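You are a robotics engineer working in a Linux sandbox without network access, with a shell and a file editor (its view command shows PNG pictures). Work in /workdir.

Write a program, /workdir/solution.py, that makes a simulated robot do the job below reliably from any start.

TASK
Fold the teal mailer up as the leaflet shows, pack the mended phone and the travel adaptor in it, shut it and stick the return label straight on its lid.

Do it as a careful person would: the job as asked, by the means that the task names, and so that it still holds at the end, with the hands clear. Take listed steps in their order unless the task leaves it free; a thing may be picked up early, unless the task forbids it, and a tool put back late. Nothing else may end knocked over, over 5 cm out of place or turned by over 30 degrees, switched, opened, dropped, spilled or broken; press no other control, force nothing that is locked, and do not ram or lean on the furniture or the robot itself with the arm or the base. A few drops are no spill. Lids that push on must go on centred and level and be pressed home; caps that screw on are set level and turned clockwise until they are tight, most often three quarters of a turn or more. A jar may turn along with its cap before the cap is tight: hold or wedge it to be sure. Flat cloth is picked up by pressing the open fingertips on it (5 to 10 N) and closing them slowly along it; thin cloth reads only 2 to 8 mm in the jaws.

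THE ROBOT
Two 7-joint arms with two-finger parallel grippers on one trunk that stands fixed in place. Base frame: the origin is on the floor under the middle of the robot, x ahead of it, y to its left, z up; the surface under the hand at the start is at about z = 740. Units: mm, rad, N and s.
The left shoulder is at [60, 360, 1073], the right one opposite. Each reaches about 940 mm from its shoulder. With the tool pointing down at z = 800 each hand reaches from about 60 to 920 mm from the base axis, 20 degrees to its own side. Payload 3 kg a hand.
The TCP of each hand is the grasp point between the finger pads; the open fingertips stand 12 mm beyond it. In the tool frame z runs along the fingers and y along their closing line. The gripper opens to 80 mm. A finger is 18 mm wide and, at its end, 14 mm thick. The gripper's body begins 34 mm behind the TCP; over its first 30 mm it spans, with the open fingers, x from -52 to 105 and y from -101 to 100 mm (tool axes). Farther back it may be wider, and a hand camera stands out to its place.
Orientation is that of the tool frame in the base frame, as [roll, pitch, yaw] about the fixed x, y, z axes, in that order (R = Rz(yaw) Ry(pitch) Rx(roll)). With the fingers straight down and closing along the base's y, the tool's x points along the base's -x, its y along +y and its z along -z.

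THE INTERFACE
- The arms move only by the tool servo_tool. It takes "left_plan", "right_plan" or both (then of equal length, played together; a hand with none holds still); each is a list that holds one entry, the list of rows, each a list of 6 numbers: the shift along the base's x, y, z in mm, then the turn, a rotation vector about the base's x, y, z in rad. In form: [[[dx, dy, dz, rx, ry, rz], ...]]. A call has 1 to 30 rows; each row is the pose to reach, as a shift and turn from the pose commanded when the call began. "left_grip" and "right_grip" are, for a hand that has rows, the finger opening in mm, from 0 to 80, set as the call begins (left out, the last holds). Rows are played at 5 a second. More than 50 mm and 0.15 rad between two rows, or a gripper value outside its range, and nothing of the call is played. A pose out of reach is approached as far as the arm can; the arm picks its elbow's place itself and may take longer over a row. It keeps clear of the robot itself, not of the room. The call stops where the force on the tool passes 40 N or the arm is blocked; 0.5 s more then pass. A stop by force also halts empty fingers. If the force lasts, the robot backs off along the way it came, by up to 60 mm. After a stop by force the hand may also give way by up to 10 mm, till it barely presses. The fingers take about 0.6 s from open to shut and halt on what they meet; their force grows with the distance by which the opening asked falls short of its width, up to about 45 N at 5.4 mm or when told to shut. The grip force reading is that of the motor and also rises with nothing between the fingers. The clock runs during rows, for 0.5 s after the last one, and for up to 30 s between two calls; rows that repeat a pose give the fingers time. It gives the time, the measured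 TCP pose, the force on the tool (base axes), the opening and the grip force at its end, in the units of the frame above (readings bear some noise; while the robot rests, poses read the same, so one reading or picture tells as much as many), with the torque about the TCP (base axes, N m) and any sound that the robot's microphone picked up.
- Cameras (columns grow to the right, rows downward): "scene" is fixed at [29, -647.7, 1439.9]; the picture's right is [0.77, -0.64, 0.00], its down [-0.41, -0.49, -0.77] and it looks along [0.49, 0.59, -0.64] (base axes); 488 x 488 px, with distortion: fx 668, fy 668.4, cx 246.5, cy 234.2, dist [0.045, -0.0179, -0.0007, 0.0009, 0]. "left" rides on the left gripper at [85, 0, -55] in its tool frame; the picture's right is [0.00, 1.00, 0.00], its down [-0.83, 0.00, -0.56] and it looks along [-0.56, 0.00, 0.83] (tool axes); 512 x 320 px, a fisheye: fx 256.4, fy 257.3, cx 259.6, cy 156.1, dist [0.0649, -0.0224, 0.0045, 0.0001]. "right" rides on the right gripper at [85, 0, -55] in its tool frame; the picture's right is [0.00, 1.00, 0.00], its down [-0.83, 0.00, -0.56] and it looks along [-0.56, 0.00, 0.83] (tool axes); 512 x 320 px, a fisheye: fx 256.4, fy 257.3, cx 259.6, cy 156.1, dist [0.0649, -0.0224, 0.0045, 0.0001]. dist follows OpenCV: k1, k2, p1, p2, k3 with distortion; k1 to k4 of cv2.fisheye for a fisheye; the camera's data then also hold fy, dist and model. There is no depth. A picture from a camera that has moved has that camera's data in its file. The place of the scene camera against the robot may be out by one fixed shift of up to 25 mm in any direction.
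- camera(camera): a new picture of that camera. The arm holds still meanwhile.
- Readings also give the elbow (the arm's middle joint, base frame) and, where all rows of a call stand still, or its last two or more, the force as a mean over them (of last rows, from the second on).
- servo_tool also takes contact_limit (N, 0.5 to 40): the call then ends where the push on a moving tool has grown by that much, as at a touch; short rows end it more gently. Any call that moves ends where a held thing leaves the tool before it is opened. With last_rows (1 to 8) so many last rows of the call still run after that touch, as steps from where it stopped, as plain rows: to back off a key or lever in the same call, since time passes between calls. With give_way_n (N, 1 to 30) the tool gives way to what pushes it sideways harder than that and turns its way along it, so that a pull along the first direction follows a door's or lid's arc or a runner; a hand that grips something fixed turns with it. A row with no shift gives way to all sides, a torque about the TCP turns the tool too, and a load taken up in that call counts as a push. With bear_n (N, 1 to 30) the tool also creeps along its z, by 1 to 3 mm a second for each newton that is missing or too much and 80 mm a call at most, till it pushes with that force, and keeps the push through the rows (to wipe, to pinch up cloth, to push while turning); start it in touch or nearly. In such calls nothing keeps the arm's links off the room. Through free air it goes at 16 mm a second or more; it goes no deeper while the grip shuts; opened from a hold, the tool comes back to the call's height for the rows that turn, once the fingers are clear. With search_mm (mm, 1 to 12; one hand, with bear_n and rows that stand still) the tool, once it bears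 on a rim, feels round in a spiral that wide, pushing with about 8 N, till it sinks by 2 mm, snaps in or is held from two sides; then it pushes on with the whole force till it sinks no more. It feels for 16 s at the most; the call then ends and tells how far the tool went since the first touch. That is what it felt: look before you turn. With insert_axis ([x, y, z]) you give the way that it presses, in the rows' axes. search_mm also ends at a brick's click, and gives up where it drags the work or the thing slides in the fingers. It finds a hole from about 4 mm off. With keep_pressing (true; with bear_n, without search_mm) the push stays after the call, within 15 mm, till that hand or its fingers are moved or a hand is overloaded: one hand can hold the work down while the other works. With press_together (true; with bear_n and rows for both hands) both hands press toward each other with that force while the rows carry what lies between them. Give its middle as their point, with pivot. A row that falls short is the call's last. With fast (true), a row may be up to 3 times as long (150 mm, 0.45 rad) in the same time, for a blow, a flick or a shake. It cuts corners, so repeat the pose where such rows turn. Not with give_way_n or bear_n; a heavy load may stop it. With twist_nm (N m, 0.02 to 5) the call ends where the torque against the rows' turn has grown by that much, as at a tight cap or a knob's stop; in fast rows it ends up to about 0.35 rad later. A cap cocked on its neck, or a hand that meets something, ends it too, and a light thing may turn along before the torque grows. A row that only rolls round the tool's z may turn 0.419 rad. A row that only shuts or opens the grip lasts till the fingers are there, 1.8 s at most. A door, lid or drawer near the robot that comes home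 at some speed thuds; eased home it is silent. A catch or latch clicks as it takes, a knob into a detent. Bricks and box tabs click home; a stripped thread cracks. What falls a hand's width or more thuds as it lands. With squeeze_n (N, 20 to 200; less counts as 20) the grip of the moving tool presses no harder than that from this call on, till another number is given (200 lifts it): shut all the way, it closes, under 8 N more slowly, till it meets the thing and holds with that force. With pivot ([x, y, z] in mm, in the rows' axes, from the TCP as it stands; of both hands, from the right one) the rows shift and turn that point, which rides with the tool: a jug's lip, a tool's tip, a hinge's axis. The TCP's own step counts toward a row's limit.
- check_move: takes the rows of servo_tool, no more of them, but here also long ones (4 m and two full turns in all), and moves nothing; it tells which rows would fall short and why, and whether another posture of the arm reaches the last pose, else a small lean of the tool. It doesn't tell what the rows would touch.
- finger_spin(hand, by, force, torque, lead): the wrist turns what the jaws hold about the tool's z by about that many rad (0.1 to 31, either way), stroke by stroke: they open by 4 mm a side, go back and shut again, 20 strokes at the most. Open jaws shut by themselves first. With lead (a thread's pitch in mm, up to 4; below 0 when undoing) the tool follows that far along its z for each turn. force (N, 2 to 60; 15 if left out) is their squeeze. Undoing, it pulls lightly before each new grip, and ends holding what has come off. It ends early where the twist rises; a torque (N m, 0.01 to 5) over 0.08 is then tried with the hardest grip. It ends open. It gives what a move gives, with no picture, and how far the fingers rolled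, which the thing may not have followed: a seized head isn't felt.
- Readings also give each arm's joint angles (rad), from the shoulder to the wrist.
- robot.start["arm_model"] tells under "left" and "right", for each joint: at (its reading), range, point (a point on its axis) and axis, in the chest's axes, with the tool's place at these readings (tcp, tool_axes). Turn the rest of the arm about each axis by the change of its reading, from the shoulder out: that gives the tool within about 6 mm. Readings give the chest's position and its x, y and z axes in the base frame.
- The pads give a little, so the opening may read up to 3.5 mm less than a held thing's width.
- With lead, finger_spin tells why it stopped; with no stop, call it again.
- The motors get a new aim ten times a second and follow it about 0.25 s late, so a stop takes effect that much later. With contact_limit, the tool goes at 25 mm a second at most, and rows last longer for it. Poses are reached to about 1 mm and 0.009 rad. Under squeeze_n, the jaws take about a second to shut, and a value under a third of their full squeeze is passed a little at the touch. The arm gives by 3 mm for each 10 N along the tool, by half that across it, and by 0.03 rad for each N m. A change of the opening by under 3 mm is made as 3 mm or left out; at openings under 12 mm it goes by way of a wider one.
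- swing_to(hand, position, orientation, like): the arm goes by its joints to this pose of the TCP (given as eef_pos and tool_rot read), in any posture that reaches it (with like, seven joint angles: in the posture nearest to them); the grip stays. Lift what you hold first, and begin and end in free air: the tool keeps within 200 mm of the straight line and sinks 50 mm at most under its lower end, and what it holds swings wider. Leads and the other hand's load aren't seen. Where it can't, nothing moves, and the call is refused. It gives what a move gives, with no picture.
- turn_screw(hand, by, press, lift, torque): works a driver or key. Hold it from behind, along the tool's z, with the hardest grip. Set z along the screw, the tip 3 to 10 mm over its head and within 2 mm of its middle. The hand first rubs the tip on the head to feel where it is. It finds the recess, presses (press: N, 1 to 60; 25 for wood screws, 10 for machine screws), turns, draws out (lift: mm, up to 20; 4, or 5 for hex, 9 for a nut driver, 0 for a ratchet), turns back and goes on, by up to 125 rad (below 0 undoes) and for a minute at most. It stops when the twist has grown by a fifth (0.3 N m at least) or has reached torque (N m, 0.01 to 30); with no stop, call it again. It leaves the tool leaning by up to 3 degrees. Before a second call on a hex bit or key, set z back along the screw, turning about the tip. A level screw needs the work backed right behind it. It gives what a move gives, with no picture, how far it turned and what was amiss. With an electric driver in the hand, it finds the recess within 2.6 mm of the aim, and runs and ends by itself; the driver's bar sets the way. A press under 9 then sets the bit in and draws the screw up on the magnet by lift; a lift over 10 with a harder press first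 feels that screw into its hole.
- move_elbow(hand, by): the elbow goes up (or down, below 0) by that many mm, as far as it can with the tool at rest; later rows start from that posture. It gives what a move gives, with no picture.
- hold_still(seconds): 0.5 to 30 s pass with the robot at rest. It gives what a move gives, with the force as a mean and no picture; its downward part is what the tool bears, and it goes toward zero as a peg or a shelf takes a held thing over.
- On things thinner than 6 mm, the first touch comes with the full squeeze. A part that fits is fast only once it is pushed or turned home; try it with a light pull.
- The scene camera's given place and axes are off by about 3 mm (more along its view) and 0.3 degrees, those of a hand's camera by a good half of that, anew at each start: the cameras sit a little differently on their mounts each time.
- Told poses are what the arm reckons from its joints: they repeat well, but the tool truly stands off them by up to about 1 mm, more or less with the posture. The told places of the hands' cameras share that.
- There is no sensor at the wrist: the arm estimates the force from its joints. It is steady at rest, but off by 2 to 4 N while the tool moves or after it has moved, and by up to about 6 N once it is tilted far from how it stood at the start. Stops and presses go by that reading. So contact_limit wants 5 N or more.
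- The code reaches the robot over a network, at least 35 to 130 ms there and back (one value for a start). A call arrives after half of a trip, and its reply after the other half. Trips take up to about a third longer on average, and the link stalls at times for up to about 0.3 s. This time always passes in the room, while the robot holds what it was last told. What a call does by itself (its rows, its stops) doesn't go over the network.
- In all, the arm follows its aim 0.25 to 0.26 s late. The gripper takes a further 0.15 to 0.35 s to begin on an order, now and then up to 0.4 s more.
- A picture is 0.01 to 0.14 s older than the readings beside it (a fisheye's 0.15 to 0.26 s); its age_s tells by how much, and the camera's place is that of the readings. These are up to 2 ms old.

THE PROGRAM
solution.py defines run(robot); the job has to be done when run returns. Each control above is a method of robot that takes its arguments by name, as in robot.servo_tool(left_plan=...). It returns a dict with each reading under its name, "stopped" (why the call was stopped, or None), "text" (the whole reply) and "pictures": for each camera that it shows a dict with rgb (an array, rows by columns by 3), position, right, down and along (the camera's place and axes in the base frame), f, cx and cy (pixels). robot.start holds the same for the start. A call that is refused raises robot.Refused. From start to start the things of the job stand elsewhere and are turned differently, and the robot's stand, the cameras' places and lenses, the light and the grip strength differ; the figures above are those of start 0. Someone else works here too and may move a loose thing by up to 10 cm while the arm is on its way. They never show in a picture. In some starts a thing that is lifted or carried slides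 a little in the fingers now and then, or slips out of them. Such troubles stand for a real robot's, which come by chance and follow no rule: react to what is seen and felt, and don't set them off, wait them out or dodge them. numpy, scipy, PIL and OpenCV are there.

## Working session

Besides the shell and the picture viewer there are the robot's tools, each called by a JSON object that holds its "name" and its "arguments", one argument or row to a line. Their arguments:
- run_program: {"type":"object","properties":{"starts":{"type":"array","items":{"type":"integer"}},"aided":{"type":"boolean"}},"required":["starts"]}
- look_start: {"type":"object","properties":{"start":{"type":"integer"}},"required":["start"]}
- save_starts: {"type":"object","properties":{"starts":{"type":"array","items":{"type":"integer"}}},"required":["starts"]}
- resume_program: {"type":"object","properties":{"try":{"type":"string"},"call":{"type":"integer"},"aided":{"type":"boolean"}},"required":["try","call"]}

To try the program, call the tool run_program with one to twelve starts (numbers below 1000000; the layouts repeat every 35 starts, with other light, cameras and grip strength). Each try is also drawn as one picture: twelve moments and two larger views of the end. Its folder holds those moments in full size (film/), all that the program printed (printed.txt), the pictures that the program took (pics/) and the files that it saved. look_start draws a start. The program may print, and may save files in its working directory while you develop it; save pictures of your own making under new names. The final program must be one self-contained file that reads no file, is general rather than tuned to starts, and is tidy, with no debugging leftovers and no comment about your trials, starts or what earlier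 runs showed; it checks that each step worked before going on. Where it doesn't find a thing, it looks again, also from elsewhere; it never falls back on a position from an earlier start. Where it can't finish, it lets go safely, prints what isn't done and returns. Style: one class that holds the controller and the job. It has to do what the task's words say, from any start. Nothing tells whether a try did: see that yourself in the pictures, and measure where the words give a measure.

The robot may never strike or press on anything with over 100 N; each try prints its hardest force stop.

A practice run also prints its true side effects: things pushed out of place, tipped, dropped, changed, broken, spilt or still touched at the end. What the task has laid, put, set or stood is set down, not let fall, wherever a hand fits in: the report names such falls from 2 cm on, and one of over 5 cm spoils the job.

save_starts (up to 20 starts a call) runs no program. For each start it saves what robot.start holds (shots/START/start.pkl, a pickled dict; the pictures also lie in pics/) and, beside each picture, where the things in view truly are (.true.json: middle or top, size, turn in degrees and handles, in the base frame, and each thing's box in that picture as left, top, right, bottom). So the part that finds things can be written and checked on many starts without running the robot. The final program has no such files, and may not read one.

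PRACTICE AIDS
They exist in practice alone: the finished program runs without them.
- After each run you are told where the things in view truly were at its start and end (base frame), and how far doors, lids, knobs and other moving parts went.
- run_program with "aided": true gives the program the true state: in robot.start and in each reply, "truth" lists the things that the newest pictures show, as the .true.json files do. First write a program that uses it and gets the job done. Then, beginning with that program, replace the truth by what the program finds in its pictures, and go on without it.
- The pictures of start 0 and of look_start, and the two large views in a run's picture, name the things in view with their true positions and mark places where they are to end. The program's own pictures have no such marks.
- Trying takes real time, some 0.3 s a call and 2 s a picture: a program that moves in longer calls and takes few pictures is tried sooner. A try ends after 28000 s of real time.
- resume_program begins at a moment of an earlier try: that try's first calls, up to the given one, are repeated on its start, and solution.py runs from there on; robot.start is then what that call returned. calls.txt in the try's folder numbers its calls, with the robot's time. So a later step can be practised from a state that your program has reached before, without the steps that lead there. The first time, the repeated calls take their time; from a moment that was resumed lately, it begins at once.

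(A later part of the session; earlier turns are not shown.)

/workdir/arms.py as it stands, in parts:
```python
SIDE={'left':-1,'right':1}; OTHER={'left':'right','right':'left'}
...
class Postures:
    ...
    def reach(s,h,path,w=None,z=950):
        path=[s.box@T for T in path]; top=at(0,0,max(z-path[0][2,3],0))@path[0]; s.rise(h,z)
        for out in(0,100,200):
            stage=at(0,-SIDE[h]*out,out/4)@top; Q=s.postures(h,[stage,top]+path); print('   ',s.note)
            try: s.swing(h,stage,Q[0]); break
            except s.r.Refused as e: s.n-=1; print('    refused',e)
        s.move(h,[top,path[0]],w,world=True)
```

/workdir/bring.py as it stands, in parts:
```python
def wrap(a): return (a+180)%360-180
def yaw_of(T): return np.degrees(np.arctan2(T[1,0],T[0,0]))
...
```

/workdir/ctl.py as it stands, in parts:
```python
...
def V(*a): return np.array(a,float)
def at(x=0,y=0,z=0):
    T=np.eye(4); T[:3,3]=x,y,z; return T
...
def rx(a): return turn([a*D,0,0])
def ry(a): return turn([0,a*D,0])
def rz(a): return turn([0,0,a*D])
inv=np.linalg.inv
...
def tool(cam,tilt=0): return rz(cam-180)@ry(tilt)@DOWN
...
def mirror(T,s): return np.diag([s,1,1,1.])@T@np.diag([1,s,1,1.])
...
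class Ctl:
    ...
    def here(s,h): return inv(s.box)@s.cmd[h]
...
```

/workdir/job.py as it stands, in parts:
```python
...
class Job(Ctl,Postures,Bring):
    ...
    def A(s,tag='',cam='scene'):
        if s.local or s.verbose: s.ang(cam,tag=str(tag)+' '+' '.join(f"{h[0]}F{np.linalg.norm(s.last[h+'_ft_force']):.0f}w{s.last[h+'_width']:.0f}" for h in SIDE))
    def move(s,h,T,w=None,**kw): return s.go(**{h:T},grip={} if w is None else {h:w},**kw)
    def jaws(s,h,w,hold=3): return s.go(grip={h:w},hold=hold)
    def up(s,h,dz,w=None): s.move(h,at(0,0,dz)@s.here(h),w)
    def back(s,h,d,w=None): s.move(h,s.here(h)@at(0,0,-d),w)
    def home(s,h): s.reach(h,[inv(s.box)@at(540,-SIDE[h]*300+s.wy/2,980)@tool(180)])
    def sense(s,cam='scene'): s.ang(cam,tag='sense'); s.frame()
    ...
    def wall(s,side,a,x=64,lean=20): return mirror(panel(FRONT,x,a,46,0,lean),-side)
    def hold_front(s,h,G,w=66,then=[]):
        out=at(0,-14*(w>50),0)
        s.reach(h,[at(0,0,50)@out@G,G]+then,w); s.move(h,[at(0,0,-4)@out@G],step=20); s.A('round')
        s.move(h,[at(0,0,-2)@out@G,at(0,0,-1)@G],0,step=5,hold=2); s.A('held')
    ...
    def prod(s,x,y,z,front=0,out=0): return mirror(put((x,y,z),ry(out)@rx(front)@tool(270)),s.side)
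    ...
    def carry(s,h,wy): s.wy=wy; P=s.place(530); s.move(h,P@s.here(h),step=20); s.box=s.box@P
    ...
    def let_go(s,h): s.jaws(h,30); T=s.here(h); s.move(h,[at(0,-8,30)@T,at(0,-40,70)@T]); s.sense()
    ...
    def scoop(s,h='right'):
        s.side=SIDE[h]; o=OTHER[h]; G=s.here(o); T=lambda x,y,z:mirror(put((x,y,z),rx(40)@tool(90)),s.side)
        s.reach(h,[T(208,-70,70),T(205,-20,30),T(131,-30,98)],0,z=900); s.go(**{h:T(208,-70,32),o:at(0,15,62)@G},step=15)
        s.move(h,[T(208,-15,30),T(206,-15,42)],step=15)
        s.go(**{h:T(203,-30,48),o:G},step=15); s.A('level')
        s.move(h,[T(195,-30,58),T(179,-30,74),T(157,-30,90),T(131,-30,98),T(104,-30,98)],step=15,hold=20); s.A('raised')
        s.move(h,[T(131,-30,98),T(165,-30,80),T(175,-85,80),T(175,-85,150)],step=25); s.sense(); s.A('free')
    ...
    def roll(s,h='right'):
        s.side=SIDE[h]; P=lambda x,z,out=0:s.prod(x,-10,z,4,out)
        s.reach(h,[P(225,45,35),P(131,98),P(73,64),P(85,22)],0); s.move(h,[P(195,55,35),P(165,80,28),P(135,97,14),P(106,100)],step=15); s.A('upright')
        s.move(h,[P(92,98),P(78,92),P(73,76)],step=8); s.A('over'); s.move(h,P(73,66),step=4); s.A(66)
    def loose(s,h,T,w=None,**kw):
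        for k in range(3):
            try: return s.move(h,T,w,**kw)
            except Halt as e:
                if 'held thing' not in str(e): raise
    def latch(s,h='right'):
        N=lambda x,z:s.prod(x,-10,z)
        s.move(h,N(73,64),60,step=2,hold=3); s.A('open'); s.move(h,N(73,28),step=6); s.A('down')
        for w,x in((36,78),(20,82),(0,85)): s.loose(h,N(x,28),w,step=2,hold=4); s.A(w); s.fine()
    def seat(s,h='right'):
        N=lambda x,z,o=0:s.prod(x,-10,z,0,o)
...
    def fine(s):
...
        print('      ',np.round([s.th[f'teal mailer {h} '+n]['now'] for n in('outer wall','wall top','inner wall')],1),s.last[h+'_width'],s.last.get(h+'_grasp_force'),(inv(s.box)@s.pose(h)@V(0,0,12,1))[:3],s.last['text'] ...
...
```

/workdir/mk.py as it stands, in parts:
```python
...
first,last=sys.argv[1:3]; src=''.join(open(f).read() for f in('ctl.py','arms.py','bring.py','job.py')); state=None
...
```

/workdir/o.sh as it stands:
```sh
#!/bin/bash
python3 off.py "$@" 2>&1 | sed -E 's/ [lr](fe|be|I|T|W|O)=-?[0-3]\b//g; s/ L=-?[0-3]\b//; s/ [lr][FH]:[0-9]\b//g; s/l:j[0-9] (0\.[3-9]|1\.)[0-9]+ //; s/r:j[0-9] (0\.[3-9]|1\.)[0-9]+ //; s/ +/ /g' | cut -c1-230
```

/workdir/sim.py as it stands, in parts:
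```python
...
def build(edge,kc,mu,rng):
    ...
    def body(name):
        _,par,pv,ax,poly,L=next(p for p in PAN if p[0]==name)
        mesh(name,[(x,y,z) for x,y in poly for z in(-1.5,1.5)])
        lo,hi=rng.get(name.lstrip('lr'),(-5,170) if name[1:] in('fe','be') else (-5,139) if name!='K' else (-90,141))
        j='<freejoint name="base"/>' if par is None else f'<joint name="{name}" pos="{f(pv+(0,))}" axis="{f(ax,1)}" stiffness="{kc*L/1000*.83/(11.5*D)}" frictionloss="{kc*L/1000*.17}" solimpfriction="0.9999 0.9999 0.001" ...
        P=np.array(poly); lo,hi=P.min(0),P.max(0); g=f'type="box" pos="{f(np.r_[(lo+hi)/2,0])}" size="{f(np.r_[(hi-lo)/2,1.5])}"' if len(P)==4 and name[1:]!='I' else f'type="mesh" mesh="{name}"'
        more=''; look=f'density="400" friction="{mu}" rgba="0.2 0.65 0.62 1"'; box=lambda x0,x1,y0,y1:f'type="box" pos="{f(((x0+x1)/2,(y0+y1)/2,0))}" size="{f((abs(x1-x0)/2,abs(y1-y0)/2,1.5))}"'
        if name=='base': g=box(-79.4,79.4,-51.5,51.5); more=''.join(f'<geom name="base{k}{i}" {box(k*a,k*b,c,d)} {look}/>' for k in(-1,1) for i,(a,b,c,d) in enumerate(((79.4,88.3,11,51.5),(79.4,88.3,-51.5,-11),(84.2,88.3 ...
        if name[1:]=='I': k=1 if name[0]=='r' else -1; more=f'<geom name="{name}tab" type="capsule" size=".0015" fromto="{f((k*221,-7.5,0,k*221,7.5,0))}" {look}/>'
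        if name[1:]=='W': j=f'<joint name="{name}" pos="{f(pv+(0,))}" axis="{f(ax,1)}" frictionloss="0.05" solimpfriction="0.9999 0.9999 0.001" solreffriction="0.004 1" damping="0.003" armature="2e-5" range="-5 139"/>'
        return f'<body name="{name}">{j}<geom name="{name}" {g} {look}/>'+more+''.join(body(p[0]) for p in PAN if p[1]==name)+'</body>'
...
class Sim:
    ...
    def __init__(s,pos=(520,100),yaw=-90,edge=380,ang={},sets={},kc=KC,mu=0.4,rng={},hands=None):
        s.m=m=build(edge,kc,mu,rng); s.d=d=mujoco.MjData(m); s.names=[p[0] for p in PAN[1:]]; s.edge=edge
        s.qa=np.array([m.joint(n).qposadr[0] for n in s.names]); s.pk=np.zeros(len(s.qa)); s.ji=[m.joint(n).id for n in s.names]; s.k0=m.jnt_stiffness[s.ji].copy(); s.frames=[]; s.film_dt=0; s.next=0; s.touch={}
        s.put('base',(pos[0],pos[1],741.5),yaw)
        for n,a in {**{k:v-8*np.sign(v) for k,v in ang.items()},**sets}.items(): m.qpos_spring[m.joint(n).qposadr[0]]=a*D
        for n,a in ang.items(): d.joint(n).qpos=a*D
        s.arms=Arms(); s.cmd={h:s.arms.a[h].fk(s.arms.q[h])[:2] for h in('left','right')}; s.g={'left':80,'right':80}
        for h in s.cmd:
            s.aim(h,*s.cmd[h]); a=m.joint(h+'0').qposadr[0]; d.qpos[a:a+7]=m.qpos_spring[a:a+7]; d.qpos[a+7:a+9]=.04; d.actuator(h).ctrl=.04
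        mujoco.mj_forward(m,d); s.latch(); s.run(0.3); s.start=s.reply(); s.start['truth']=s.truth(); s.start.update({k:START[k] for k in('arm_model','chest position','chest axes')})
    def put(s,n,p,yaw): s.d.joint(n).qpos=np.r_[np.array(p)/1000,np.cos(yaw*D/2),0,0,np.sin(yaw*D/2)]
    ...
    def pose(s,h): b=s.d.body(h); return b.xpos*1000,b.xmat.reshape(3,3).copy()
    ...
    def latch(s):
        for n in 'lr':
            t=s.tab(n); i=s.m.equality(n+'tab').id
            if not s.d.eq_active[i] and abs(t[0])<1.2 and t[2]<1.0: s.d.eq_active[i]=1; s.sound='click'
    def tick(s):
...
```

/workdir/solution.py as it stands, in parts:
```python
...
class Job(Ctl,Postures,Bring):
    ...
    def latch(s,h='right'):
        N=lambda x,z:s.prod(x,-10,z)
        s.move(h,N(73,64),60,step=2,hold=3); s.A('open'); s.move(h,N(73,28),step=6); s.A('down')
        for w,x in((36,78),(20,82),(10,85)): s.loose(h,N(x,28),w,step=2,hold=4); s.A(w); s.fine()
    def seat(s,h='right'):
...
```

```bash
cd /workdir && python3 - <<'E'
s=open('job.py').read()
old=s[s.index("    def seat(s"):]
new='''    def seat(s,h='right'):
        N=lambda x,z,o=0:s.prod(x,-10,z,0,o)
        s.loose(h,N(85,28),14,hold=4); s.loose(h,N(84.5,20),step=2); s.A('touch'); s.fine(); s.loose(h,N(85,20),10,hold=5); s.A('w10'); s.fine()
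        for z in(17,14,11):
            s.loose(h,N(85,z),step=1.5); click='click' in s.last['text']; s.A(z); s.fine()
            if click: break
        s.loose(h,N(85,22),30,hold=3); s.A('open'); s.fine(); s.up(h,70); s.A('up',h); s.fine()
    def unvee(s):
        h='left'; T=s.pose(h); s.cmd[h]=T; T=s.here(h); s.move(h,at(0,-3,3)@T,58,hold=3); s.move(h,[at(-30,-3,12)@T,at(-60,-3,60)@T]); s.sense(); s.home('left')
    def hold2(s): s.hold_front('right',s.wall(1,90,60,10),40); s.carry('right',80)
    def scoopL(s): s.scoop('left')
    def rollL(s): s.roll('left')
    def latchL(s): s.latch('left')
    def seatL(s): s.seat('left')
    def fine(s):
        h='right' if s.side>0 else 'left'
        print('      ',np.round([s.th[f'teal mailer {h} '+n]['now'] for n in('outer wall','wall top','inner wall')],1),s.last[h+'_width'],s.last.get(h+'_grasp_force'),(inv(s.box)@s.pose(h)@V(0,0,12,1))[:3],s.last['text'][-60:] if s.local else '')
STAGES=['setup','front','rear','earsL','swap','earsR','scoop','swap2','vee','roll','latch','seat','unvee','hold2','scoopL','rollL','latchL','seatL']
'''
s=s.replace(old,new).replace("((36,78),(20,82),(10,85))","((36,78),(20,82),(0,85))")
open('job.py','w').write(s)
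E
./o.sh 8 17 180,8,1.0,0 2>&1 | grep -v "^ \[" | cut -c1-200 | tail -42; python3 mk.py seat seatL 63
```

```text
== vee
 left margin 0.40 out 330 free 60 [2.06, -0.5, -2.12, 2.35, 1.08, 1.13, 0.93]
[149] over lF1w62 rF2w3 B=68 F=88 lbe=76 lfe=81 lW=8 rbe=78 rfe=83 rW=4 rO=42 | base [0.1 0.3 3. ] yaw -89.3 t2 | <palm~lW:1 | gap 30PW
[151] dragged lF20w62 rF2w3 B=92 F=88 lbe=76 lfe=81 lW=8 rbe=88 rfe=82 rW=4 rO=37 | base [-0. 0.9 2.5] yaw -88.9 t1 | <finb~lbe:21 lF:21 | gap 81TP
[153] clamped lF21w48 rF1w3 B=92 F=88 lbe=75 lfe=80 lW=8 rbe=88 rfe=82 rW=4 rO=38 | base [-0.1 0.6 2.6] yaw -88.8 t1 | <finb~lbe:28 <finb~lfe:21 lF:29 lH:10 | gap 91CL tab 39
[156] sense B=92 F=88 lbe=75 lfe=80 lW=8 rbe=88 rfe=82 rW=4 rO=38 | base [-0.1 1.4 1.9] yaw -88.7 t0 | <finb~lbe:19 <finb~lfe:21 >palm~L:1 lF:21 | gap 91CL tab 39
== roll
 right margin 0.40 out 309 free 60 [-1.26, 0.85, 1.47, 2.48, -0.58, 0.46, 0.61]
[161] HALT force right 42 B=92 F=88 lbe=76 lfe=81 lW=8 lO=4 rbe=88 rfe=85 rI=17 rW=4 rO=55 rT=13 | base [-1.5 1.1 6.9] yaw -88.8 t4 | <finb~lbe:19 <finb~lfe:21 >fina~rI:19 >fina~rItab:20 lF:31 lH:23 r
resume 063_start33 call 190
```

```bash
cd /workdir && python3 - <<'E'
s=open('sim.py').read()
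i=s.index("        if name[1:]=='W': j="); k=s.index("\n",i)
s=s[:i]+s[k+1:]
s=s.replace("(-5,170) if name[1:] in('fe','be') else","(-5,170) if name[1:] in('fe','be') else (-60,139) if name[1:]=='W' else")
s=s.replace("abs(t[0])<1.2 and t[2]<1.0","abs(t[0])<1.2 and t[2]<1.2")
open('sim.py','w').write(s)
E
(./o.sh 1 17 180,8,1.0,0 > v/o.txt 2>&1 &) ; sleep 1; echo started
```

```text
started
```

{"name": "resume_program", "arguments": {
  "try": "063_start33",
  "call": 190,
  "aided": true
}}

```text
start 33: the program ran to its end; ended at 403 s after 70 calls; force stops 0; side effects: ret box front is still touched; picture: runs/064_start33/film.png
truly, at the start (base frame, mm): teal mailer middle [545.0, 33.0, 741.0], turned -99.0 degrees; mended phone middle [655.0, 378.0, 748.0], turned 86.0 degrees; teal mailer inside top [549.0, 32.0, 743.0], turned -99.0 degrees; travel adaptor middle [496.0, 517.0, 751.0], turned 148.0 degrees; return label middle [546.0, -275.0, 815.0], turned -81.0 degrees; label feeder middle [596.0, -267.0, 777.0], turned -81.0 degrees; teal mailer right lid wing middle [692.0, -92.0, 741.0], turned to 0.0 degrees (shut 90.0, open 0.0); teal mailer right back ear middle [609.0, -86.0, 741.0], turned to 0.0 degrees (shut 90.0, open 0.0); teal mailer right wall top middle [521.0, -120.0, 741.0], turned to -0.0 degrees (shut 90.0, open 0.0); teal mailer right outer wall middle [526.0, -86.0, 741.0], turned to -0.0 degrees (shut 90.0, open 0.0); teal mailer right inner wall middle [516.0, -154.0, 741.0], turned to -0.0 degrees (shut 90.0, open 0.0); teal mailer lid middle [707.0, 7.0, 741.0], turned to -0.0 degrees (shut 90.0, open 0.0); teal mailer left inner wall middle [574.0, 219.0, 741.0], turned to -0.0 degrees (shut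 90.0, open 0.0); teal mailer back wall middle [627.0, 20.0, 741.0], turned to -0.0 degrees (shut 90.0, open 0.0); teal mailer left wall top middle [569.0, 186.0, 741.0], turned to -0.0 degrees (shut 90.0, open 0.0); teal mailer tuck flap middle [784.0, -5.0, 741.0], turned to -0.0 degrees (shut 90.0, open 0.0)
truly, at the end (base frame, mm): teal mailer middle [529.0, 80.0, 742.0], turned -90.0 degrees; mended phone middle [655.0, 378.0, 748.0], turned 86.0 degrees; teal mailer inside top [533.0, 80.0, 744.0], turned -90.0 degrees; travel adaptor middle [496.0, 517.0, 751.0], turned 148.0 degrees; return label middle [546.0, -275.0, 815.0], turned -81.0 degrees; teal mailer left wall top middle [530.0, 166.0, 805.0], turned to 82.9 degrees (shut 90.0, open 0.0); teal mailer right inner wall middle [530.0, -1.0, 775.0], turned to 89.7 degrees (shut 90.0, open 0.0); teal mailer right outer wall middle [530.0, -8.0, 774.0], turned to 89.6 degrees (shut 90.0, open 0.0); teal mailer right wall top middle [530.0, -5.0, 806.0], turned to 89.7 degrees (shut 90.0, open 0.0); teal mailer front wall middle [478.0, 80.0, 774.0], turned to 90.0 degrees (shut 90.0, open 0.0); teal mailer left lid wing middle [585.0, 181.0, 854.0], turned to -3.3 degrees (shut 90.0, open 0.0); teal mailer left inner wall middle [529.0, 162.0, 775.0], turned to 96.4 degrees (shut 90.0, open 0.0); teal mailer left outer wall middle [529.0, 169.0, 774.0], turned to 89.6 degrees (shut 90.0, open 0.0); teal mailer left front ear middle [500.0, 165.0, 772.0], turned to 89.5 degrees (shut 90.0, open 0.0); teal mailer left back ear middle [559.0, 166.0, 772.0], turned to 89.4 degrees (shut 90.0, open 0.0); teal mailer lid middle [584.0, 81.0, 855.0], turned to -1.0 degrees (shut 90.0, open 0.0)
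truly, parts that move: teal mailer right lid wing turns from 90 (shut) to 0 (open) degrees: 0 at the start, -4.9 to 0 on the way, -4.8 at the end; teal mailer right back ear turns from 90 (shut) to 0 (open) degrees: 0 at the start, 0 to 89.7 on the way, 89.4 at the end; teal mailer right wall top turns from 90 (shut) to 0 (open) degrees: -0 at the start, -0 to 94.3 on the way, 89.7 at the end; teal mailer right outer wall turns from 90 (shut) to 0 (open) degrees: -0 at the start, -0 to 90.2 on the way, 89.6 at the end; teal mailer right inner wall turns from 90 (shut) to 0 (open) degrees: -0 at the start, -0 to 110.3 on the way, 89.7 at the end; teal mailer lid turns from 90 (shut) to 0 (open) degrees: -0 at the start, -1.1 to -0 on the way, -1 at the end; teal mailer left inner wall turns from 90 (shut) to 0 (open) degrees: -0 at the start, -0 to 109.4 on the way, 96.4 at the end; teal mailer back wall turns from 90 (shut) to 0 (open) degrees: -0 at the start, -0 to 92.7 on the way, 88.3 at the end
e=89 lI=5 lW=-3 lO=84 lT=15 rbe=89 rfe=89 rO=90 rT=90 | base [0. 1. 2.] yaw -90.0 t1
[229] sense B=88 F=89 lfe=85 lT=9 rbe=89 rfe=89 rW=-5 rO=90 rT=90 | base [0. 0. 2.] yaw -90.0 t1
[230] free lF1w0 rF1w3 B=88 F=89 lfe=85 lT=9 rbe=89 rfe=89 rW=-5 rO=90 rT=90 | base [0. 0. 2.] yaw -90.0 t1
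== rollL 230 367
    left margin 0.40 out 321 free 55 [-1.73, 0.56, 1.64, 2.56, 0.1, 0.6, -0.14]
[235] upright lF3w0 rF1w3 F=89 lfe=89 lI=5 lW=-3 lO=83 lT=15 rbe=89 rfe=89 rI=90 rO=90 rT=90 | base [0. 0. 2.] yaw -90.0 t1
[237] over lF3w0 rF3w3 F=90 lbe=89 lfe=89 lI=12 lW=-3 lO=89 lT=63 rfe=89 rI=90 rO=90 rT=90 | base [0. 0. 2.] yaw -90.0 t0
[239] 66 lF5w0 rF3w3 F=90 lbe=89 lfe=89 lI=7 lW=-3 lO=86 lT=88 rfe=89 rI=90 rO=90 rT=90 | base [0. 0. 2.] yaw -90.0 t0
== latchL 239 382
[241] open lF1w60 rF2w3 F=90 lbe=89 lfe=89 lI=8 lW=-3 lO=83 lT=92 rfe=89 rI=90 rO=90 rT=90 | base [ 0. -1.  2.] yaw -90.0 t1
[243] down lF3w60 rF1w3 F=90 lbe=89 lfe=89 lI=38 lO=88 lT=97 rbe=89 rfe=89 rI=90 rO=90 rT=90 | base [ 0. -1.  2.] yaw -90.0 t1
[245] 36 lF1w36 rF2w3 F=90 lbe=89 lfe=89 lI=51 lO=89 lT=98 rbe=89 rfe=89 rI=90 rO=90 rT=90 | base [-1. -1.  2.] yaw -90.0 t1
       [88.8 98.1 51.4] 36.3 0.8 [-77.6 -10.6  27.9] 
[247] 20 lF5w22 rF5w3 F=90 lbe=89 lfe=89 lI=68 lO=89 lT=94 rbe=89 rfe=89 rI=90 rO=90 rT=90 | base [-2. -1.  2.] yaw -90.0 t1
       [89.1 94.4 67.9] 21.5 10.5 [-81.  -10.4  28.3] 
[249] 0 lF4w9 rF2w3 F=90 lbe=90 lfe=90 lI=109 lO=90 lT=71 rbe=89 rfe=89 rI=90 rO=90 rT=90 | base [0. 0. 2.] yaw -90.0 t0
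       [ 90.   70.7 109.4] 9.1 36.0 [-85.6 -10.3  29.2] 
== seatL 249 392
[252] touch lF8w14 rF2w3 F=90 lbe=90 lfe=90 lI=109 lO=90 lT=70 rbe=89 rfe=89 rI=90 rO=90 rT=90 | base [0. 0. 2.] yaw -90.0 t0
       [ 89.9  69.8 108.8] 14.2 0.0 [-84.8 -10.1  22.3] 
[254] w10 lF7w9 rF3w3 F=90 lbe=90 lfe=90 lI=109 lO=90 lT=71 rbe=89 rfe=89 rI=90 rO=90 rT=90 | base [1. 0. 2.] yaw -90.0 t0
       [ 90.2  71.4 108.7] 9.3 15.3 [-84.9  -9.6  22. ] 
   # 255 ['heard: click']
[256] 17 lF8w10 rF2w3 F=90 lbe=90 lfe=90 lI=97 lO=90 lT=83 rbe=89 rfe=89 rI=90 rO=90 rT=90 | base [0. 0. 2.] yaw -90.0 t0
       [90.3 82.9 96.9] 10.1 2.4 [-84.8 -10.   20.9] 
[258] open lF2w30 rF1w3 F=90 lbe=89 lfe=89 lI=96 lO=90 lT=83 rbe=89 rfe=89 rI=90 rO=90 rT=90 | base [ 0. -1.  2.] yaw -90.0 t1
       [89.6 82.9 96.4] 30.0 0.0 [-85.3 -10.4  22.2] 
[260] up lF1w30 rF1w3 F=90 lbe=89 lfe=90 lI=96 lW=-3 lO=90 lT=83 rfe=89 rI=90 rO=90 rT=90 | base [ 0. -1.  2.] yaw -90.0 t1
       [89.6 82.9 96.4] 30.0 0.1 [-84.9 -10.7  92.4]
```

```bash
cd /workdir && head -30 runs/064_start33/printed.txt | cut -c1-160; grep -v "^ \[" v/o.txt | tail -32 | cut -c1-220
```

```text
== seat 190 312
[193] touch lF20w47 rF5w14 F=90 lbe=79 lfe=83 lW=-3 rbe=90 rfe=90 rI=109 rW=-5 rO=90 rT=70 | base [1. 0. 1.] yaw -91.0 t0
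       [ 89.9  69.7 108.7] 14.2 0.1 [84.6 -9.5 21.8] 
   # 194 ['heard: click']
[195] w10 lF20w47 rF5w13 F=90 lbe=79 lfe=83 lW=-3 rbe=90 rfe=90 rI=98 rW=-5 rO=90 rT=81 | base [1. 0. 1.] yaw -91.0 t0
       [89.6 81.  98.2] 13.3 0.1 [84.7 -9.8 21. ] 
[197] 17 lF20w47 rF10w11 F=90 lbe=79 lfe=83 lW=-3 rbe=90 rfe=90 rI=98 rW=-5 rO=90 rT=81 | base [1. 0. 1.] yaw -91.0 t0
       [89.7 81.  98.2] 10.8 1.6 [85.  -9.7 20.9] 
[199] 14 lF19w47 rF16w11 B=91 F=90 lbe=79 lfe=83 lW=-3 rbe=90 rfe=90 rI=93 rO=90 rT=86 | base [1. 0. 1.] yaw -91.0 t0
       [89.9 86.5 92.8] 11.2 3.3 [84.9 -9.6 20.1] 
[201] 11 lF19w47 rF22w12 B=91 F=90 lbe=79 lfe=83 lW=-3 rbe=90 rfe=90 rI=90 rO=90 rT=90 | base [1. 0. 1.] yaw -91.0 t0
       [90.2 89.7 89.6] 11.6 4.5 [84.5 -9.6 19.8] 
[203] open lF20w47 rF0w30 F=90 lbe=79 lfe=83 lW=-3 rbe=90 rfe=89 rI=90 rW=-5 rO=90 rT=90 | base [1. 0. 2.] yaw -91.0 t0
       [89.6 89.7 89.6] 29.6 0.1 [85.  -9.9 21.9] 
[205] up lF19w47 rF2w30 F=90 lbe=79 lfe=83 rbe=90 rfe=89 rI=90 rW=-5 rO=90 rT=90 | base [1. 0. 2.] yaw -91.0 t0
       [89.6 89.7 89.6] 29.6 0.0 [ 85.1 -10.1  91.8] 
== unvee 205 326
[208] sense lbe=73 lfe=74 lW=-3 rbe=90 rfe=89 rI=90 rW=-5 rO=90 rT=90 | base [1. 2. 1.] yaw -91.0 t0
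    left margin 0.40 out 330 free 60 [0.15, -0.08, -0.17, 2.41, -0.02, 0.8, -0.01]
== hold2 211 334
    right margin 0.40 out 330 free 60 [-0.41, 0.84, 1.33, 2.02, -0.9, 0.93, -0.21]
[216] round lF2w58 rF2w40 B=91 F=90 lbe=73 lfe=74 rbe=90 rfe=89 rI=90 rW=-5 rO=90 rT=90 | base [0. 0. 1.] yaw -91.0 t0
[218] held lF2w58 rF1w3 B=91 F=89 lbe=73 lfe=74 rbe=90 rfe=89 rI=90 rW=-5 rO=90 rT=90 | base [0. 0. 2.] yaw -91.0 t1
== scoopL 219 346
    left margin 0.23 out 330 free 60 [-1.81, 0.47, 1.78, 2.8, -2.28, 0.45, -1.12]
[225] level lF2w0 rF6w3 B=87 F=87 lfe=74 lI=8 lO=23 lT=10 rbe=89 rfe=89 rW=-5 rO=90 rT=90 | base [1. 4. 4.] yaw -92.0 t2
[227] raised lF4w0 rF2w3 F=89 lbe=89 lfe=89 lI=5 lW=-3 lO=84 lT=15 rbe=89 rfe=89 rO=90 rT=90 | base [0. 1. 2.] yaw -90.0 t1
[229] sense B=88 F=89 lfe=85 lT=9 rbe=89 rfe=89 rW=-5 rO=90 rT=90 | base [0. 0. 2.] yaw -90.0 t1
[230] free lF1w0 rF1w3 B=88 F=89 lfe=85 lT=9 rbe=89 rfe=89 rW=-5 rO=90 rT=90 | base [0. 0. 2.] yaw -90.0 t1
== rollL 230 367
== unvee
[194] sense B=91 F=84 lbe=72 lfe=78 rbe=89 rfe=89 rI=90 rO=90 rT=89 | base [1.3 2.9 1.5] yaw -90.1 t0 | <finb~lbe:16 <finb~lfe:11 lF:19 | gap 85CP
 left margin 0.40 out 330 free 60 [0.26, -0.08, -0.28, 2.41, -0.03, 0.8, 0.0]
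== hold2
 right margin 0.40 out 330 free 60 [-0.39, 0.85, 1.32, 2.0, -0.9, 0.94, -0.23]
[202] round lF0w58 rF0w40 B=90 F=83 lbe=72 lfe=78 rbe=89 rfe=89 rI=91 rO=90 rT=89 | base [0. 0.2 1.5] yaw -90.1 t0 | | gap 104PP
[204] held lF0w58 rF4w3 B=90 F=88 lbe=72 lfe=78 rbe=89 rfe=89 rI=91 rO=90 rT=89 | base [0.4 1.3 2.1] yaw -89.8 t1 | >fina~F:13 | gap 174PW
== scoopL
 left margin 0.23 out 330 free 60 [-1.81, 0.47, 1.78, 2.8, -2.28, 0.45, -1.12]
[211] level lF3w-0 rF9w3 B=84 F=86 lbe=73 lfe=78 lI=4 lO=26 lT=5 rbe=89 rfe=89 rI=91 rO=89 rT=89 | base [2. 5.4 4.1] yaw -92.2 t2 | <fina~lI:4 rF:10 | l:j5 0.20 gap 136PL
[213] raised lF4w-0 rF8w3 B=84 F=87 lbe=88 lfe=89 lI=8 lO=83 lT=10 rbe=89 rfe=89 rI=91 rO=90 rT=88 | base [2.2 4.1 2.4] yaw -91.4 t1 | <fina~lI:6 | gap 32PL
[215] sense B=84 F=88 lbe=80 lfe=84 lO=44 rbe=89 rfe=89 rI=91 rO=90 rT=88 | base [1.3 2.2 2. ] yaw -90.8 t1 | <fina~lI:3 | l:j4 0.21 gap 55PL
[216] free lF0w-0 rF4w3 B=84 F=88 lbe=80 lfe=84 lO=44 rbe=89 rfe=89 rI=91 rO=90 rT=88 | base [0. 0. 2.] yaw -90.8 t1 | | l:j0 9.00 r:j0 9.00 gap 999
== rollL
 left margin 0.40 out 324 free 55 [-1.7, 0.55, 1.62, 2.54, 0.12, 0.62, -0.16]
[221] upright lF3w-0 rF4w3 B=84 F=88 lbe=88 lfe=89 lI=7 lO=84 lT=8 rbe=89 rfe=89 rI=91 rO=90 rT=88 | base [ 0. -0.3 1.8] yaw -90.6 t0 | <finb~lI:3 <finb~lItab:3 | l:j4 0.16 gap 39PL body 46
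[223] over lF10w-0 rF3w3 B=84 F=88 lbe=89 lfe=89 lI=12 lO=90 lT=57 rbe=89 rfe=89 rI=91 rO=90 rT=88 | base [ 0.2 -0.3 1.5] yaw -90.6 t0 | <finb~lI:10 lF:12 | gap 7PL
[225] 66 lF10w-0 rF3w3 B=84 F=89 lbe=89 lfe=89 lI=14 lO=87 lT=77 rbe=89 rfe=89 rI=91 rO=90 rT=88 | base [ 0.2 -0.3 1.5] yaw -90.7 t0 | <finb~lI:10 lF:11 | gap 7PL
== latchL
[227] open lF6w60 rF3w3 B=84 F=89 lbe=90 lfe=90 lI=15 lO=90 lT=77 rbe=89 rfe=89 rI=91 rO=89 rT=88 | base [ 0.3 -0.3 1.5] yaw -90.7 t0 | <fina~lI:3 <finb~lI:11 lF:11 | gap 9PL
[229] down lF7w60 rF3w3 B=84 F=89 lbe=89 lfe=89 lI=45 lO=89 lT=89 rbe=89 rfe=89 rI=91 rO=89 rT=88 | base [ 0.2 -0.3 1.5] yaw -90.8 t0 | <finb~lI:7 <padb~lI:6 | gap 9PP
[231] 36 lF7w36 rF6w3 B=84 F=88 lbe=89 lfe=89 lI=59 lO=88 lT=87 rbe=89 rfe=89 rI=91 rO=89 rT=88 | base [-2.8 -0.9 2. ] yaw -90.2 t1 | <pada~lO:6 <padb~lI:7 | gap 11PP
[233] 20 lF3w21 rF2w3 B=84 F=88 lbe=89 lfe=89 lI=75 lO=89 lT=88 rbe=89 rfe=89 rI=91 rO=90 rT=88 | base [-1.2 -1.3 2.2] yaw -90.4 t1 | <pada~lO:12 <padb~lI:9 lF:10 lH:10 | gap 16PP
[235] 0 lF4w9 rF3w3 B=84 F=88 lbe=89 lfe=89 lI=108 lO=90 lT=72 rbe=89 rfe=89 rI=91 rO=89 rT=88 | base [-0.3 -1.2 2.2] yaw -90.5 t1 | <pada~lO:49 <padb~lI:50 lF:20 lH:20 rF:18 rH:17 | gap 19PP
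== seatL
[238] touch lF7w14 rF1w3 B=84 F=88 lbe=89 lfe=89 lI=103 lO=90 lT=77 rbe=89 rfe=89 rI=91 rO=90 rT=88 | base [-0.4 -1. 2. ] yaw -90.4 t0 | <pada~lO:27 <padb~lI:26 <palm~lT:7 | gap 21PP
[240] w10 lF7w10 rF2w3 B=84 F=88 lbe=89 lfe=89 lI=102 lO=90 lT=77 rbe=89 rfe=89 rI=91 rO=89 rT=88 | base [-0.3 -0.9 1.9] yaw -90.5 t0 | <pada~lO:4 <padb~lI:4 <palm~lT:7 | gap 22PP
[242] 17 lF14w10 rF2w3 B=84 F=88 lbe=89 lfe=89 lI=99 lO=90 lT=80 rbe=89 rfe=89 rI=91 rO=89 rT=88 | base [-0.2 -0.8 1.8] yaw -90.4 t0 | <pada~lO:4 <padb~lI:2 <palm~lT:13 lF:14 | gap 22PP
 # 243 ['click']
[244] 14 lF22w10 rF2w3 B=84 F=88 lbe=89 lfe=89 lI=95 lO=89 lT=85 rbe=89 rfe=89 rI=91 rO=89 rT=88 | base [-0.2 -0.7 1.8] yaw -90.4 t0 | <pada~lO:7 <padb~lI:2 <palm~lT:17 lF:22 | gap 23PP
[246] open lF0w30 rF3w3 B=84 F=88 lbe=89 lfe=89 lI=93 lO=90 lT=87 rbe=89 rfe=89 rI=91 rO=89 rT=88 | base [-0.4 -0.9 2.1] yaw -90.5 t1 | <palm~lT:20 lF:20 | gap 21PP
[248] up lF0w30 rF3w3 B=84 F=88 lbe=89 lfe=89 lI=93 lO=90 lT=87 rbe=89 rfe=89 rI=91 rO=89 rT=88 | base [-0.4 -1. 2.2] yaw -90.6 t1 | | gap 20PL
```

View /workdir/runs/064_start33/film.png

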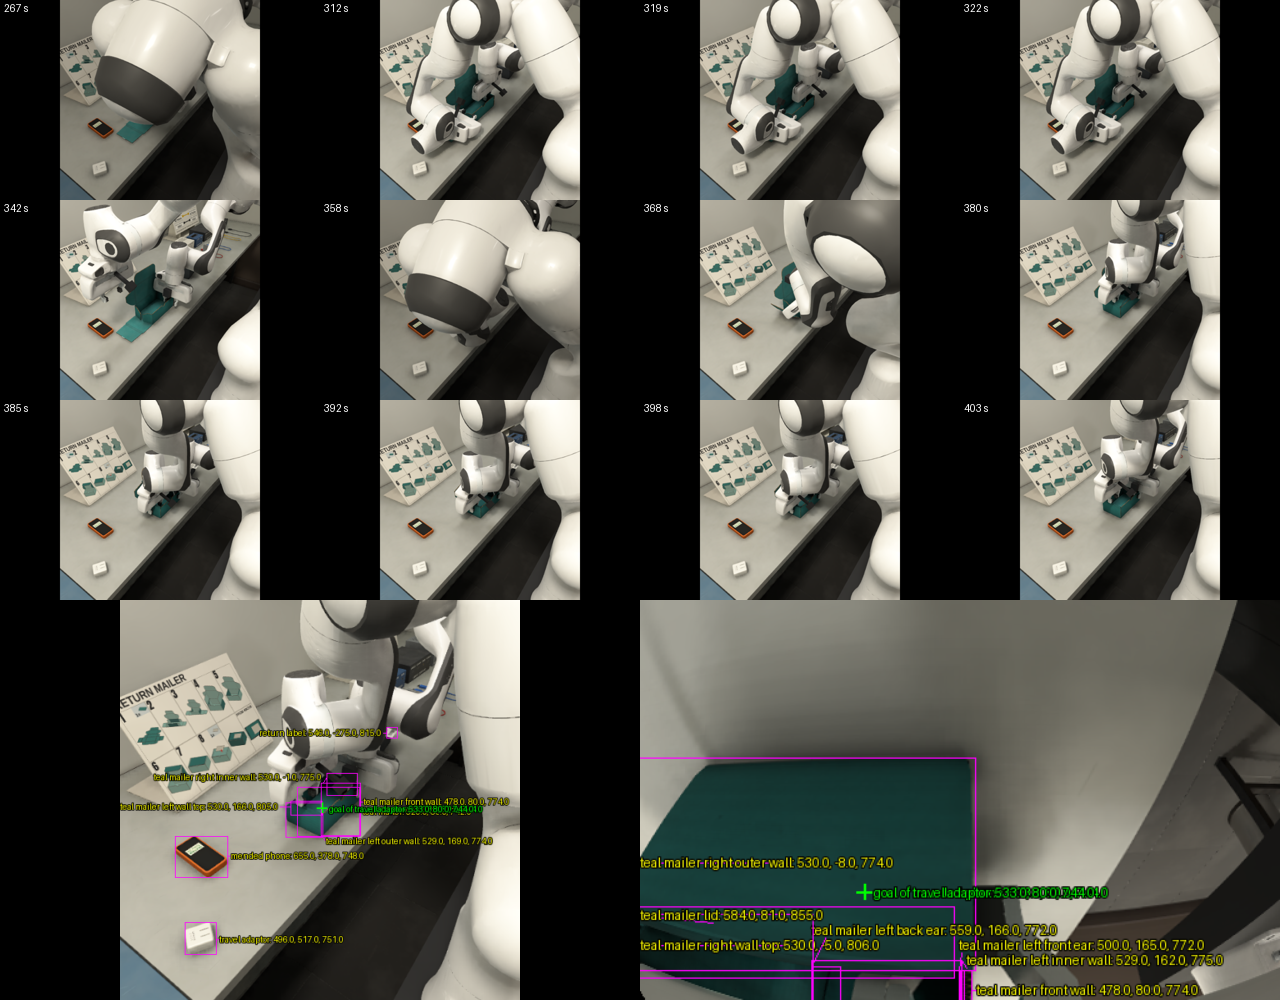

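```bash
cd /workdir && cp job.py job_s7b.py && python3 - <<'E'
s=open('sim.py').read()
s=s.replace("(-60,139) if name[1:]=='W' else (-5,139) if name!='K' else (-90,141))","(-60,170) if name[1:]=='W' else (-100,139) if name=='L' else (-5,139) if name!='K' else (-90,170))")
s=s.replace("mujoco.mj_forward(m,d); s.latch()","s.put('phone',(655,400,748),86); s.put('adaptor',(496,517,751),148); mujoco.mj_forward(m,d); s.latch()")
open('sim.py','w').write(s)
s=open('job.py').read()
s=s.replace("s.A(z); s.fine()\n            if click: break\n","s.A(z); s.fine()\n")
s=s.replace("    def fine(s):",'''    def open_lid(s):
        h='left'; P=lambda y,z:put((-40,y,z),ry(-8)@tool(180))
        s.reach(h,[P(-62,76),P(10,76),P(10,28)],0); s.move(h,[P(-20,76),P(10,70),P(10,28)],step=10,hold=20); s.A('back'); s.move(h,[P(10,70),P(-10,110)],step=15); s.A('open')
    def pack(s,name,G,path,width):
        h='left'; t=s.th[name]; P=inv(s.box)@at(*t['centre'][:2],740)@rz(t['yaw'])
        P=min((P@rz(a)@G for a in(90,270)),key=lambda T:abs(wrap(yaw_of(s.box@T)-130)))
        s.reach(h,[at(0,0,40)@P,P],80); s.move(h,P,step=15); s.jaws(h,0); s.A('shut'); s.up(h,60)
        s.reach(h,[at(0,0,70)@path[0]]+path); s.move(h,path,step=12); s.A('in'); s.jaws(h,width+3,4); s.A('free'); s.sense(h); print(inv(s.box)@np.r_[s.th[name]['centre'],1]); s.up(h,90); s.A('up')
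    def phone(s):
        G=put((-47,0,6),ry(-12)@tool(180)); Q=lambda x,z:put((x,0,z),ry(4)@tool(180))
        s.pack('mended phone',G,[Q(-72,88),Q(-50,74),Q(-50,37)],57)
    def adaptor(s):
        s.pack('travel adaptor',put((0,0,12),tool(180)),[put((-35,0,z),tool(180)) for z in(85,32)],46)
    def lid(s,L): return at(0,51.5,64.5)@rx(90+L)
    def hem(s,h,C,L0,L1,w=50):
        T=lambda L,v,d:mirror(s.lid(L)@C(v,d-w/2-7),SIDE[h])
        path=[T(L0,75,-20),T(L0,33,-20),T((L0+L1)/2,33,-5)]+[T(L1,*p) for p in((33,5),(24,22),(8,32),(-8,33),(-22,30))]
        s.reach(h,path,w); s.move(h,path[1:4],step=12); s.A('behind'); s.move(h,path[4:],step=8); s.A('over')
        s.loose(h,T(L1,-22,33),0,hold=40); s.A('squeezed')
    def wing(s,h,L0,L1):
        s.hem(h,lambda v,d:put((76.9+v,58,d),rz(20)@rx(-90)@ry(90)@tool(180)),L0,L1); s.loose(h,s.here(h),64,hold=3); s.back(h,70); s.A('free')
    def wingL(s): s.wing('left',-52,-20)
    def swap3(s): s.hold_front('left',s.wall(-1,90,30,0),40); s.let_go('right')
    def wingR(s): s.wing('right',-45,-12)
    def flap(s): s.hem('right',lambda v,d:put((50,99.6+v,d),rz(-15)@rx(-90)@tool(0)),-35,0)
    def fine(s):''')
s=s.replace("'seatL']","'seatL','open_lid','phone','adaptor','wingL','swap3','wingR','flap']")
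open('job.py','w').write(s)
E
./o.sh 1 17 > v/o.txt; tail -1 v/o.txt | cut -c1-200; ./o.sh 18 24 200,25,0.9,40 | sed -E 's/ [lr](fe|be|I|T|O)=(8[5-9]|9[0-5])\b//g' | cut -c1-200
```

```text
 [89.5 89.4 90. ] 30.0 None [-85. -10. 92.] 
== open_lid
 left margin 0.40 out 330 free 44 [-1.17, 0.57, 1.64, 2.47, -0.66, 0.77, -0.62]
[256] back lF9w-0 rF7w3 B=84 F=87 L=-68 | base [0.6 0.9 3. ] yaw -91.3 t2 | <palm~L:12 lF:13 rF:11 | gap 25PL
[258] open lF0w-0 rF5w3 B=84 F=87 L=-36 | base [0.5 0. 2.7] yaw -90.8 t1 | <palm~L:6 | gap 53PL
== phone
 left margin 0.40 out 330 free 60 [-1.21, 0.22, 1.11, 2.35, -0.32, 0.5, 0.07]
[264] shut lF0w57 rF5w3 B=84 F=87 L=-36 | base [ 0.5 -0. 2.7] yaw -90.8 t1 | <pada~phone:45 <padb~phone:45 | gap 57LW
 left margin 0.40 out 330 free 25 [-0.88, 0.39, 1.34, 2.26, -0.57, 0.9, -0.75]
[270] in lF8w57 rF6w3 B=84 F=87 L=-53 | base [ 0.6 -0. 2.9] yaw -90.9 t2 | <pada~phone:45 <padb~phone:45 <palm~L:8 | gap 31WW
[272] free lF7w60 rF6w3 B=84 F=87 L=-53 | base [ 0.6 -0. 2.9] yaw -90.9 t2 | <finb~F:1 <pada~phone:26 <padb~phone:25 <palm~L:7 | gap 31WW
[273] sense B=84 F=87 L=-53 | base [ 0.6 -0. 2.9] yaw -90.9 t2 | | l:j0 9.00 r:j0 9.00 gap 999
[-7.8 0.3 12.4 1. ]
[275] up lF0w60 rF4w3 B=84 F=87 L=-35 | base [ 0. -0. 2.7] yaw -90.9 t1 | <palm~L:4 | gap 39WW
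== adaptor
 left margin 0.40 out 330 free 60 [-2.15, 0.27, 1.79, 2.48, -0.39, 0.76, -2.19]
[281] shut lF0w42 rF4w3 B=84 F=87 L=-35 | base [0.1 0. 2.7] yaw -90.9 t1 | <pada~adaptor:45 <padb~adaptor:45 | gap 46LW
 left margin 0.40 out 330 free 21 [-0.54, 0.23, 1.03, 2.25, -0.28, 0.79, -0.91]
[287] in lF8w42 rF7w3 B=84 F=87 L=-57 | base [0.1 0.1 3. ] yaw -91.0 t2 | <pada~adaptor:45 <padb~adaptor:45 <palm~L:8 | gap 29LL
[289] free lF8w49 rF6w3 B=84 F=87 L=-57 | base [0.1 0.1 3. ] yaw -91.0 t2 | <pada~adaptor:26 <padb~adaptor:26 <palm~L:8 | gap 29LL
[290] sense B=84 F=87 L=-57 | base [0.1 0.1 3. ] yaw -91.0 t2 | | l:j0 9.00 r:j0 9.00 gap 999
[-35.1 0.4 31.5 1. ]
[292] up lF0w49 rF4w3 B=84 F=87 L=-35 | base [-0. -0. 2.7] yaw -91.0 t1 | <palm~L:4 | gap 34LL
== wingL
 left margin 0.40 out 314 free 60 [-0.07, 0.73, -0.08, 1.59, 1.16, 1.76, 1.67]
[296] HALT force left 40 B=84 F=87 L=-35 | base [-0. -0. 2.6] yaw -91.0 t1 | <palm~table:38 lF:40 lH:14 | gap 39LW
```

```bash
cd /workdir && python3 - <<'E'
s=open('job.py').read()
old=s[s.index("    def hem(s"):s.index("    def wingL(s")]
new='''    def hem(s,h,C,R,L0,L1,w=50):
        R=s.lid(L1)@C@R; R[:3,3]=0; front=np.sign(R[:3,1]@s.lid(L1)[:3,2])*(w/2+7)
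        T=lambda L,v,d:mirror(put((s.lid(L)@C@V(0,v,d,1))[:3],R,(0,front,12)),SIDE[h])
        path=[T(L0,75,-16),T(L0,33,-16),T((L0+L1)/2,33,-5)]+[T(L1,*p) for p in((33,5),(24,22),(8,32),(-8,33),(-22,30))]
        s.reach(h,path,w); s.move(h,path[1:4],step=12); s.A('behind'); s.move(h,path[4:],step=8); s.A('over')
        s.loose(h,T(L1,-22,33),0,hold=40); s.A('squeezed')
    def wing(s,h,L0,L1):
        s.hem(h,at(76.9,58,0)@rz(-90),rz(18)@rx(-90)@tool(180),L0,L1); s.loose(h,s.here(h),64,hold=3); s.back(h,70); s.A('free')
'''
s=s.replace(old,new).replace("s.hem('right',lambda v,d:put((50,99.6+v,d),rz(-15)@rx(-90)@tool(0)),-35,0)","s.hem('right',at(50,99.6,0),rz(-15)@rx(-90)@tool(0),-35,0)").replace("s.wing('left',-52,-20)","s.wing('left',-48,-15)")
open('job.py','w').write(s)
E
cat > oo.sh <<'E'
#!/bin/bash
./o.sh "$@" | sed -E 's/ [lr](fe|be|I|T|O)=(8[5-9]|9[0-5])\b//g' | grep -v "^ \[\|free 60" | cut -c1-200
E
chmod +x oo.sh; ./oo.sh 21 24 200,25,0.9,40; python3 mk.py open_lid adaptor 64 end
```

```text
== wingL
[297] behind lF4w50 rF3w3 B=84 F=89 lW=11 L=-6 | base [-3.2 -3.9 3.2] yaw -88.5 t1 | <fina~lW:4 | gap 39LW
[299] over lF29w50 rF30w3 B=91 F=88 lW=90 K=2 | base [7. 0.7 6.6] yaw -93.7 t3 | <fina~lW:34 >palm~L:14 >palm~rW:2 lF:38 lH:36 rF:30 rH:30 | gap 101TP
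[302] squeezed lF19w-0 rF13w4 B=91 F=89 lW=96 L=-7 | base [9. 6.4 4.1] yaw -98.8 t2 | <fina~lW:30 <finb~lW:1 >fina~F:6 >palm~L:12 >palm~rW:7 lF:34 lH:32 rF:30 rH:29 |
[305] free lF0w64 rF7w3 B=91 F=90 lW=57 L=-20 | base [-2.5 -2.5 4.5] yaw -90.4 t2 | <fina~lW:21 <finb~lW:1 >fina~F:6 >palm~L:4 lF:23 lH:21 rF:21 rH:19 | gap 100TP
== swap3
 left margin 0.40 out 330 free 5 [-1.0, 0.45, 1.55, 2.37, -0.61, 0.86, -0.62]
[310] round lF30w40 rF7w3 B=91 F=90 lW=57 L=-21 | base [-3.8 -3. 1.5] yaw -89.5 t0 | <fina~adaptor:31 lF:31 rF:11 | gap 12LL
[312] held lF7w3 rF7w3 B=91 F=90 lW=57 L=-22 | base [-2.8 -0.9 1.5] yaw -90.7 t0 | <fina~adaptor:24 lF:26 lH:10 rF:16 | gap 12LL
[315] sense B=91 F=90 lW=57 L=-22 | base [-3.6 -0. 1.5] yaw -91.0 t0 | | gap 12LL
== wingR
[320] behind lF4w3 rF4w50 B=91 F=89 lW=57 L=-9 rW=9 | base [ 0.7 -0.8 1.6] yaw -91.8 t0 | >finb~rW:4 | gap 13WL
[322] over lF24w3 rF21w50 B=91 F=89 lW=56 rW=104 K=2 | base [-8.6 2.4 4.4] yaw -86.4 t2 | <palm~L:7 >finb~rW:21 lF:24 lH:22 rF:23 rH:23 | gap 60PT
[325] squeezed lF11w4 rF16w-0 B=91 F=88 lW=56 L=-8 rW=98 | base [-10.2 4.5 2.9] yaw -82.2 t1 | <palm~L:7 >fina~rW:4 >finb~rW:21 >pada~L:13 lF:26 lH:24 rF:22 rH:22 | g
[328] free lF4w3 rF0w64 B=91 F=89 lW=56 L=-20 rW=58 | base [0.4 0. 2. ] yaw -90.5 t0 | <palm~L:1 >fina~rW:5 >finb~rW:14 lF:18 lH:14 rF:17 rH:16 | gap 59PT
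== flap
 right margin 0.40 out 330 free 49 [-0.13, 1.03, 0.97, 1.25, -0.64, 1.08, -0.79]
[333] behind lF7w3 rF6w50 B=91 F=89 lW=56 rW=58 K=9 | base [ 2.7 -0.8 2.8] yaw -92.1 t1 | <palm~L:12 >fina~K:5 >palm~K:11 rF:11 | gap 27WP
[335] HALT force right 41 B=91 F=87 lW=56 rW=58 K=83 | base [ 2.9 -1.5 1.9] yaw -92.6 t0 | <l7~K:18 <palm~L:19 >fina~K:43 lF:14 lH:14 rF:44 rH:13 | gap 16WP
resume 064_start33 call 260
```

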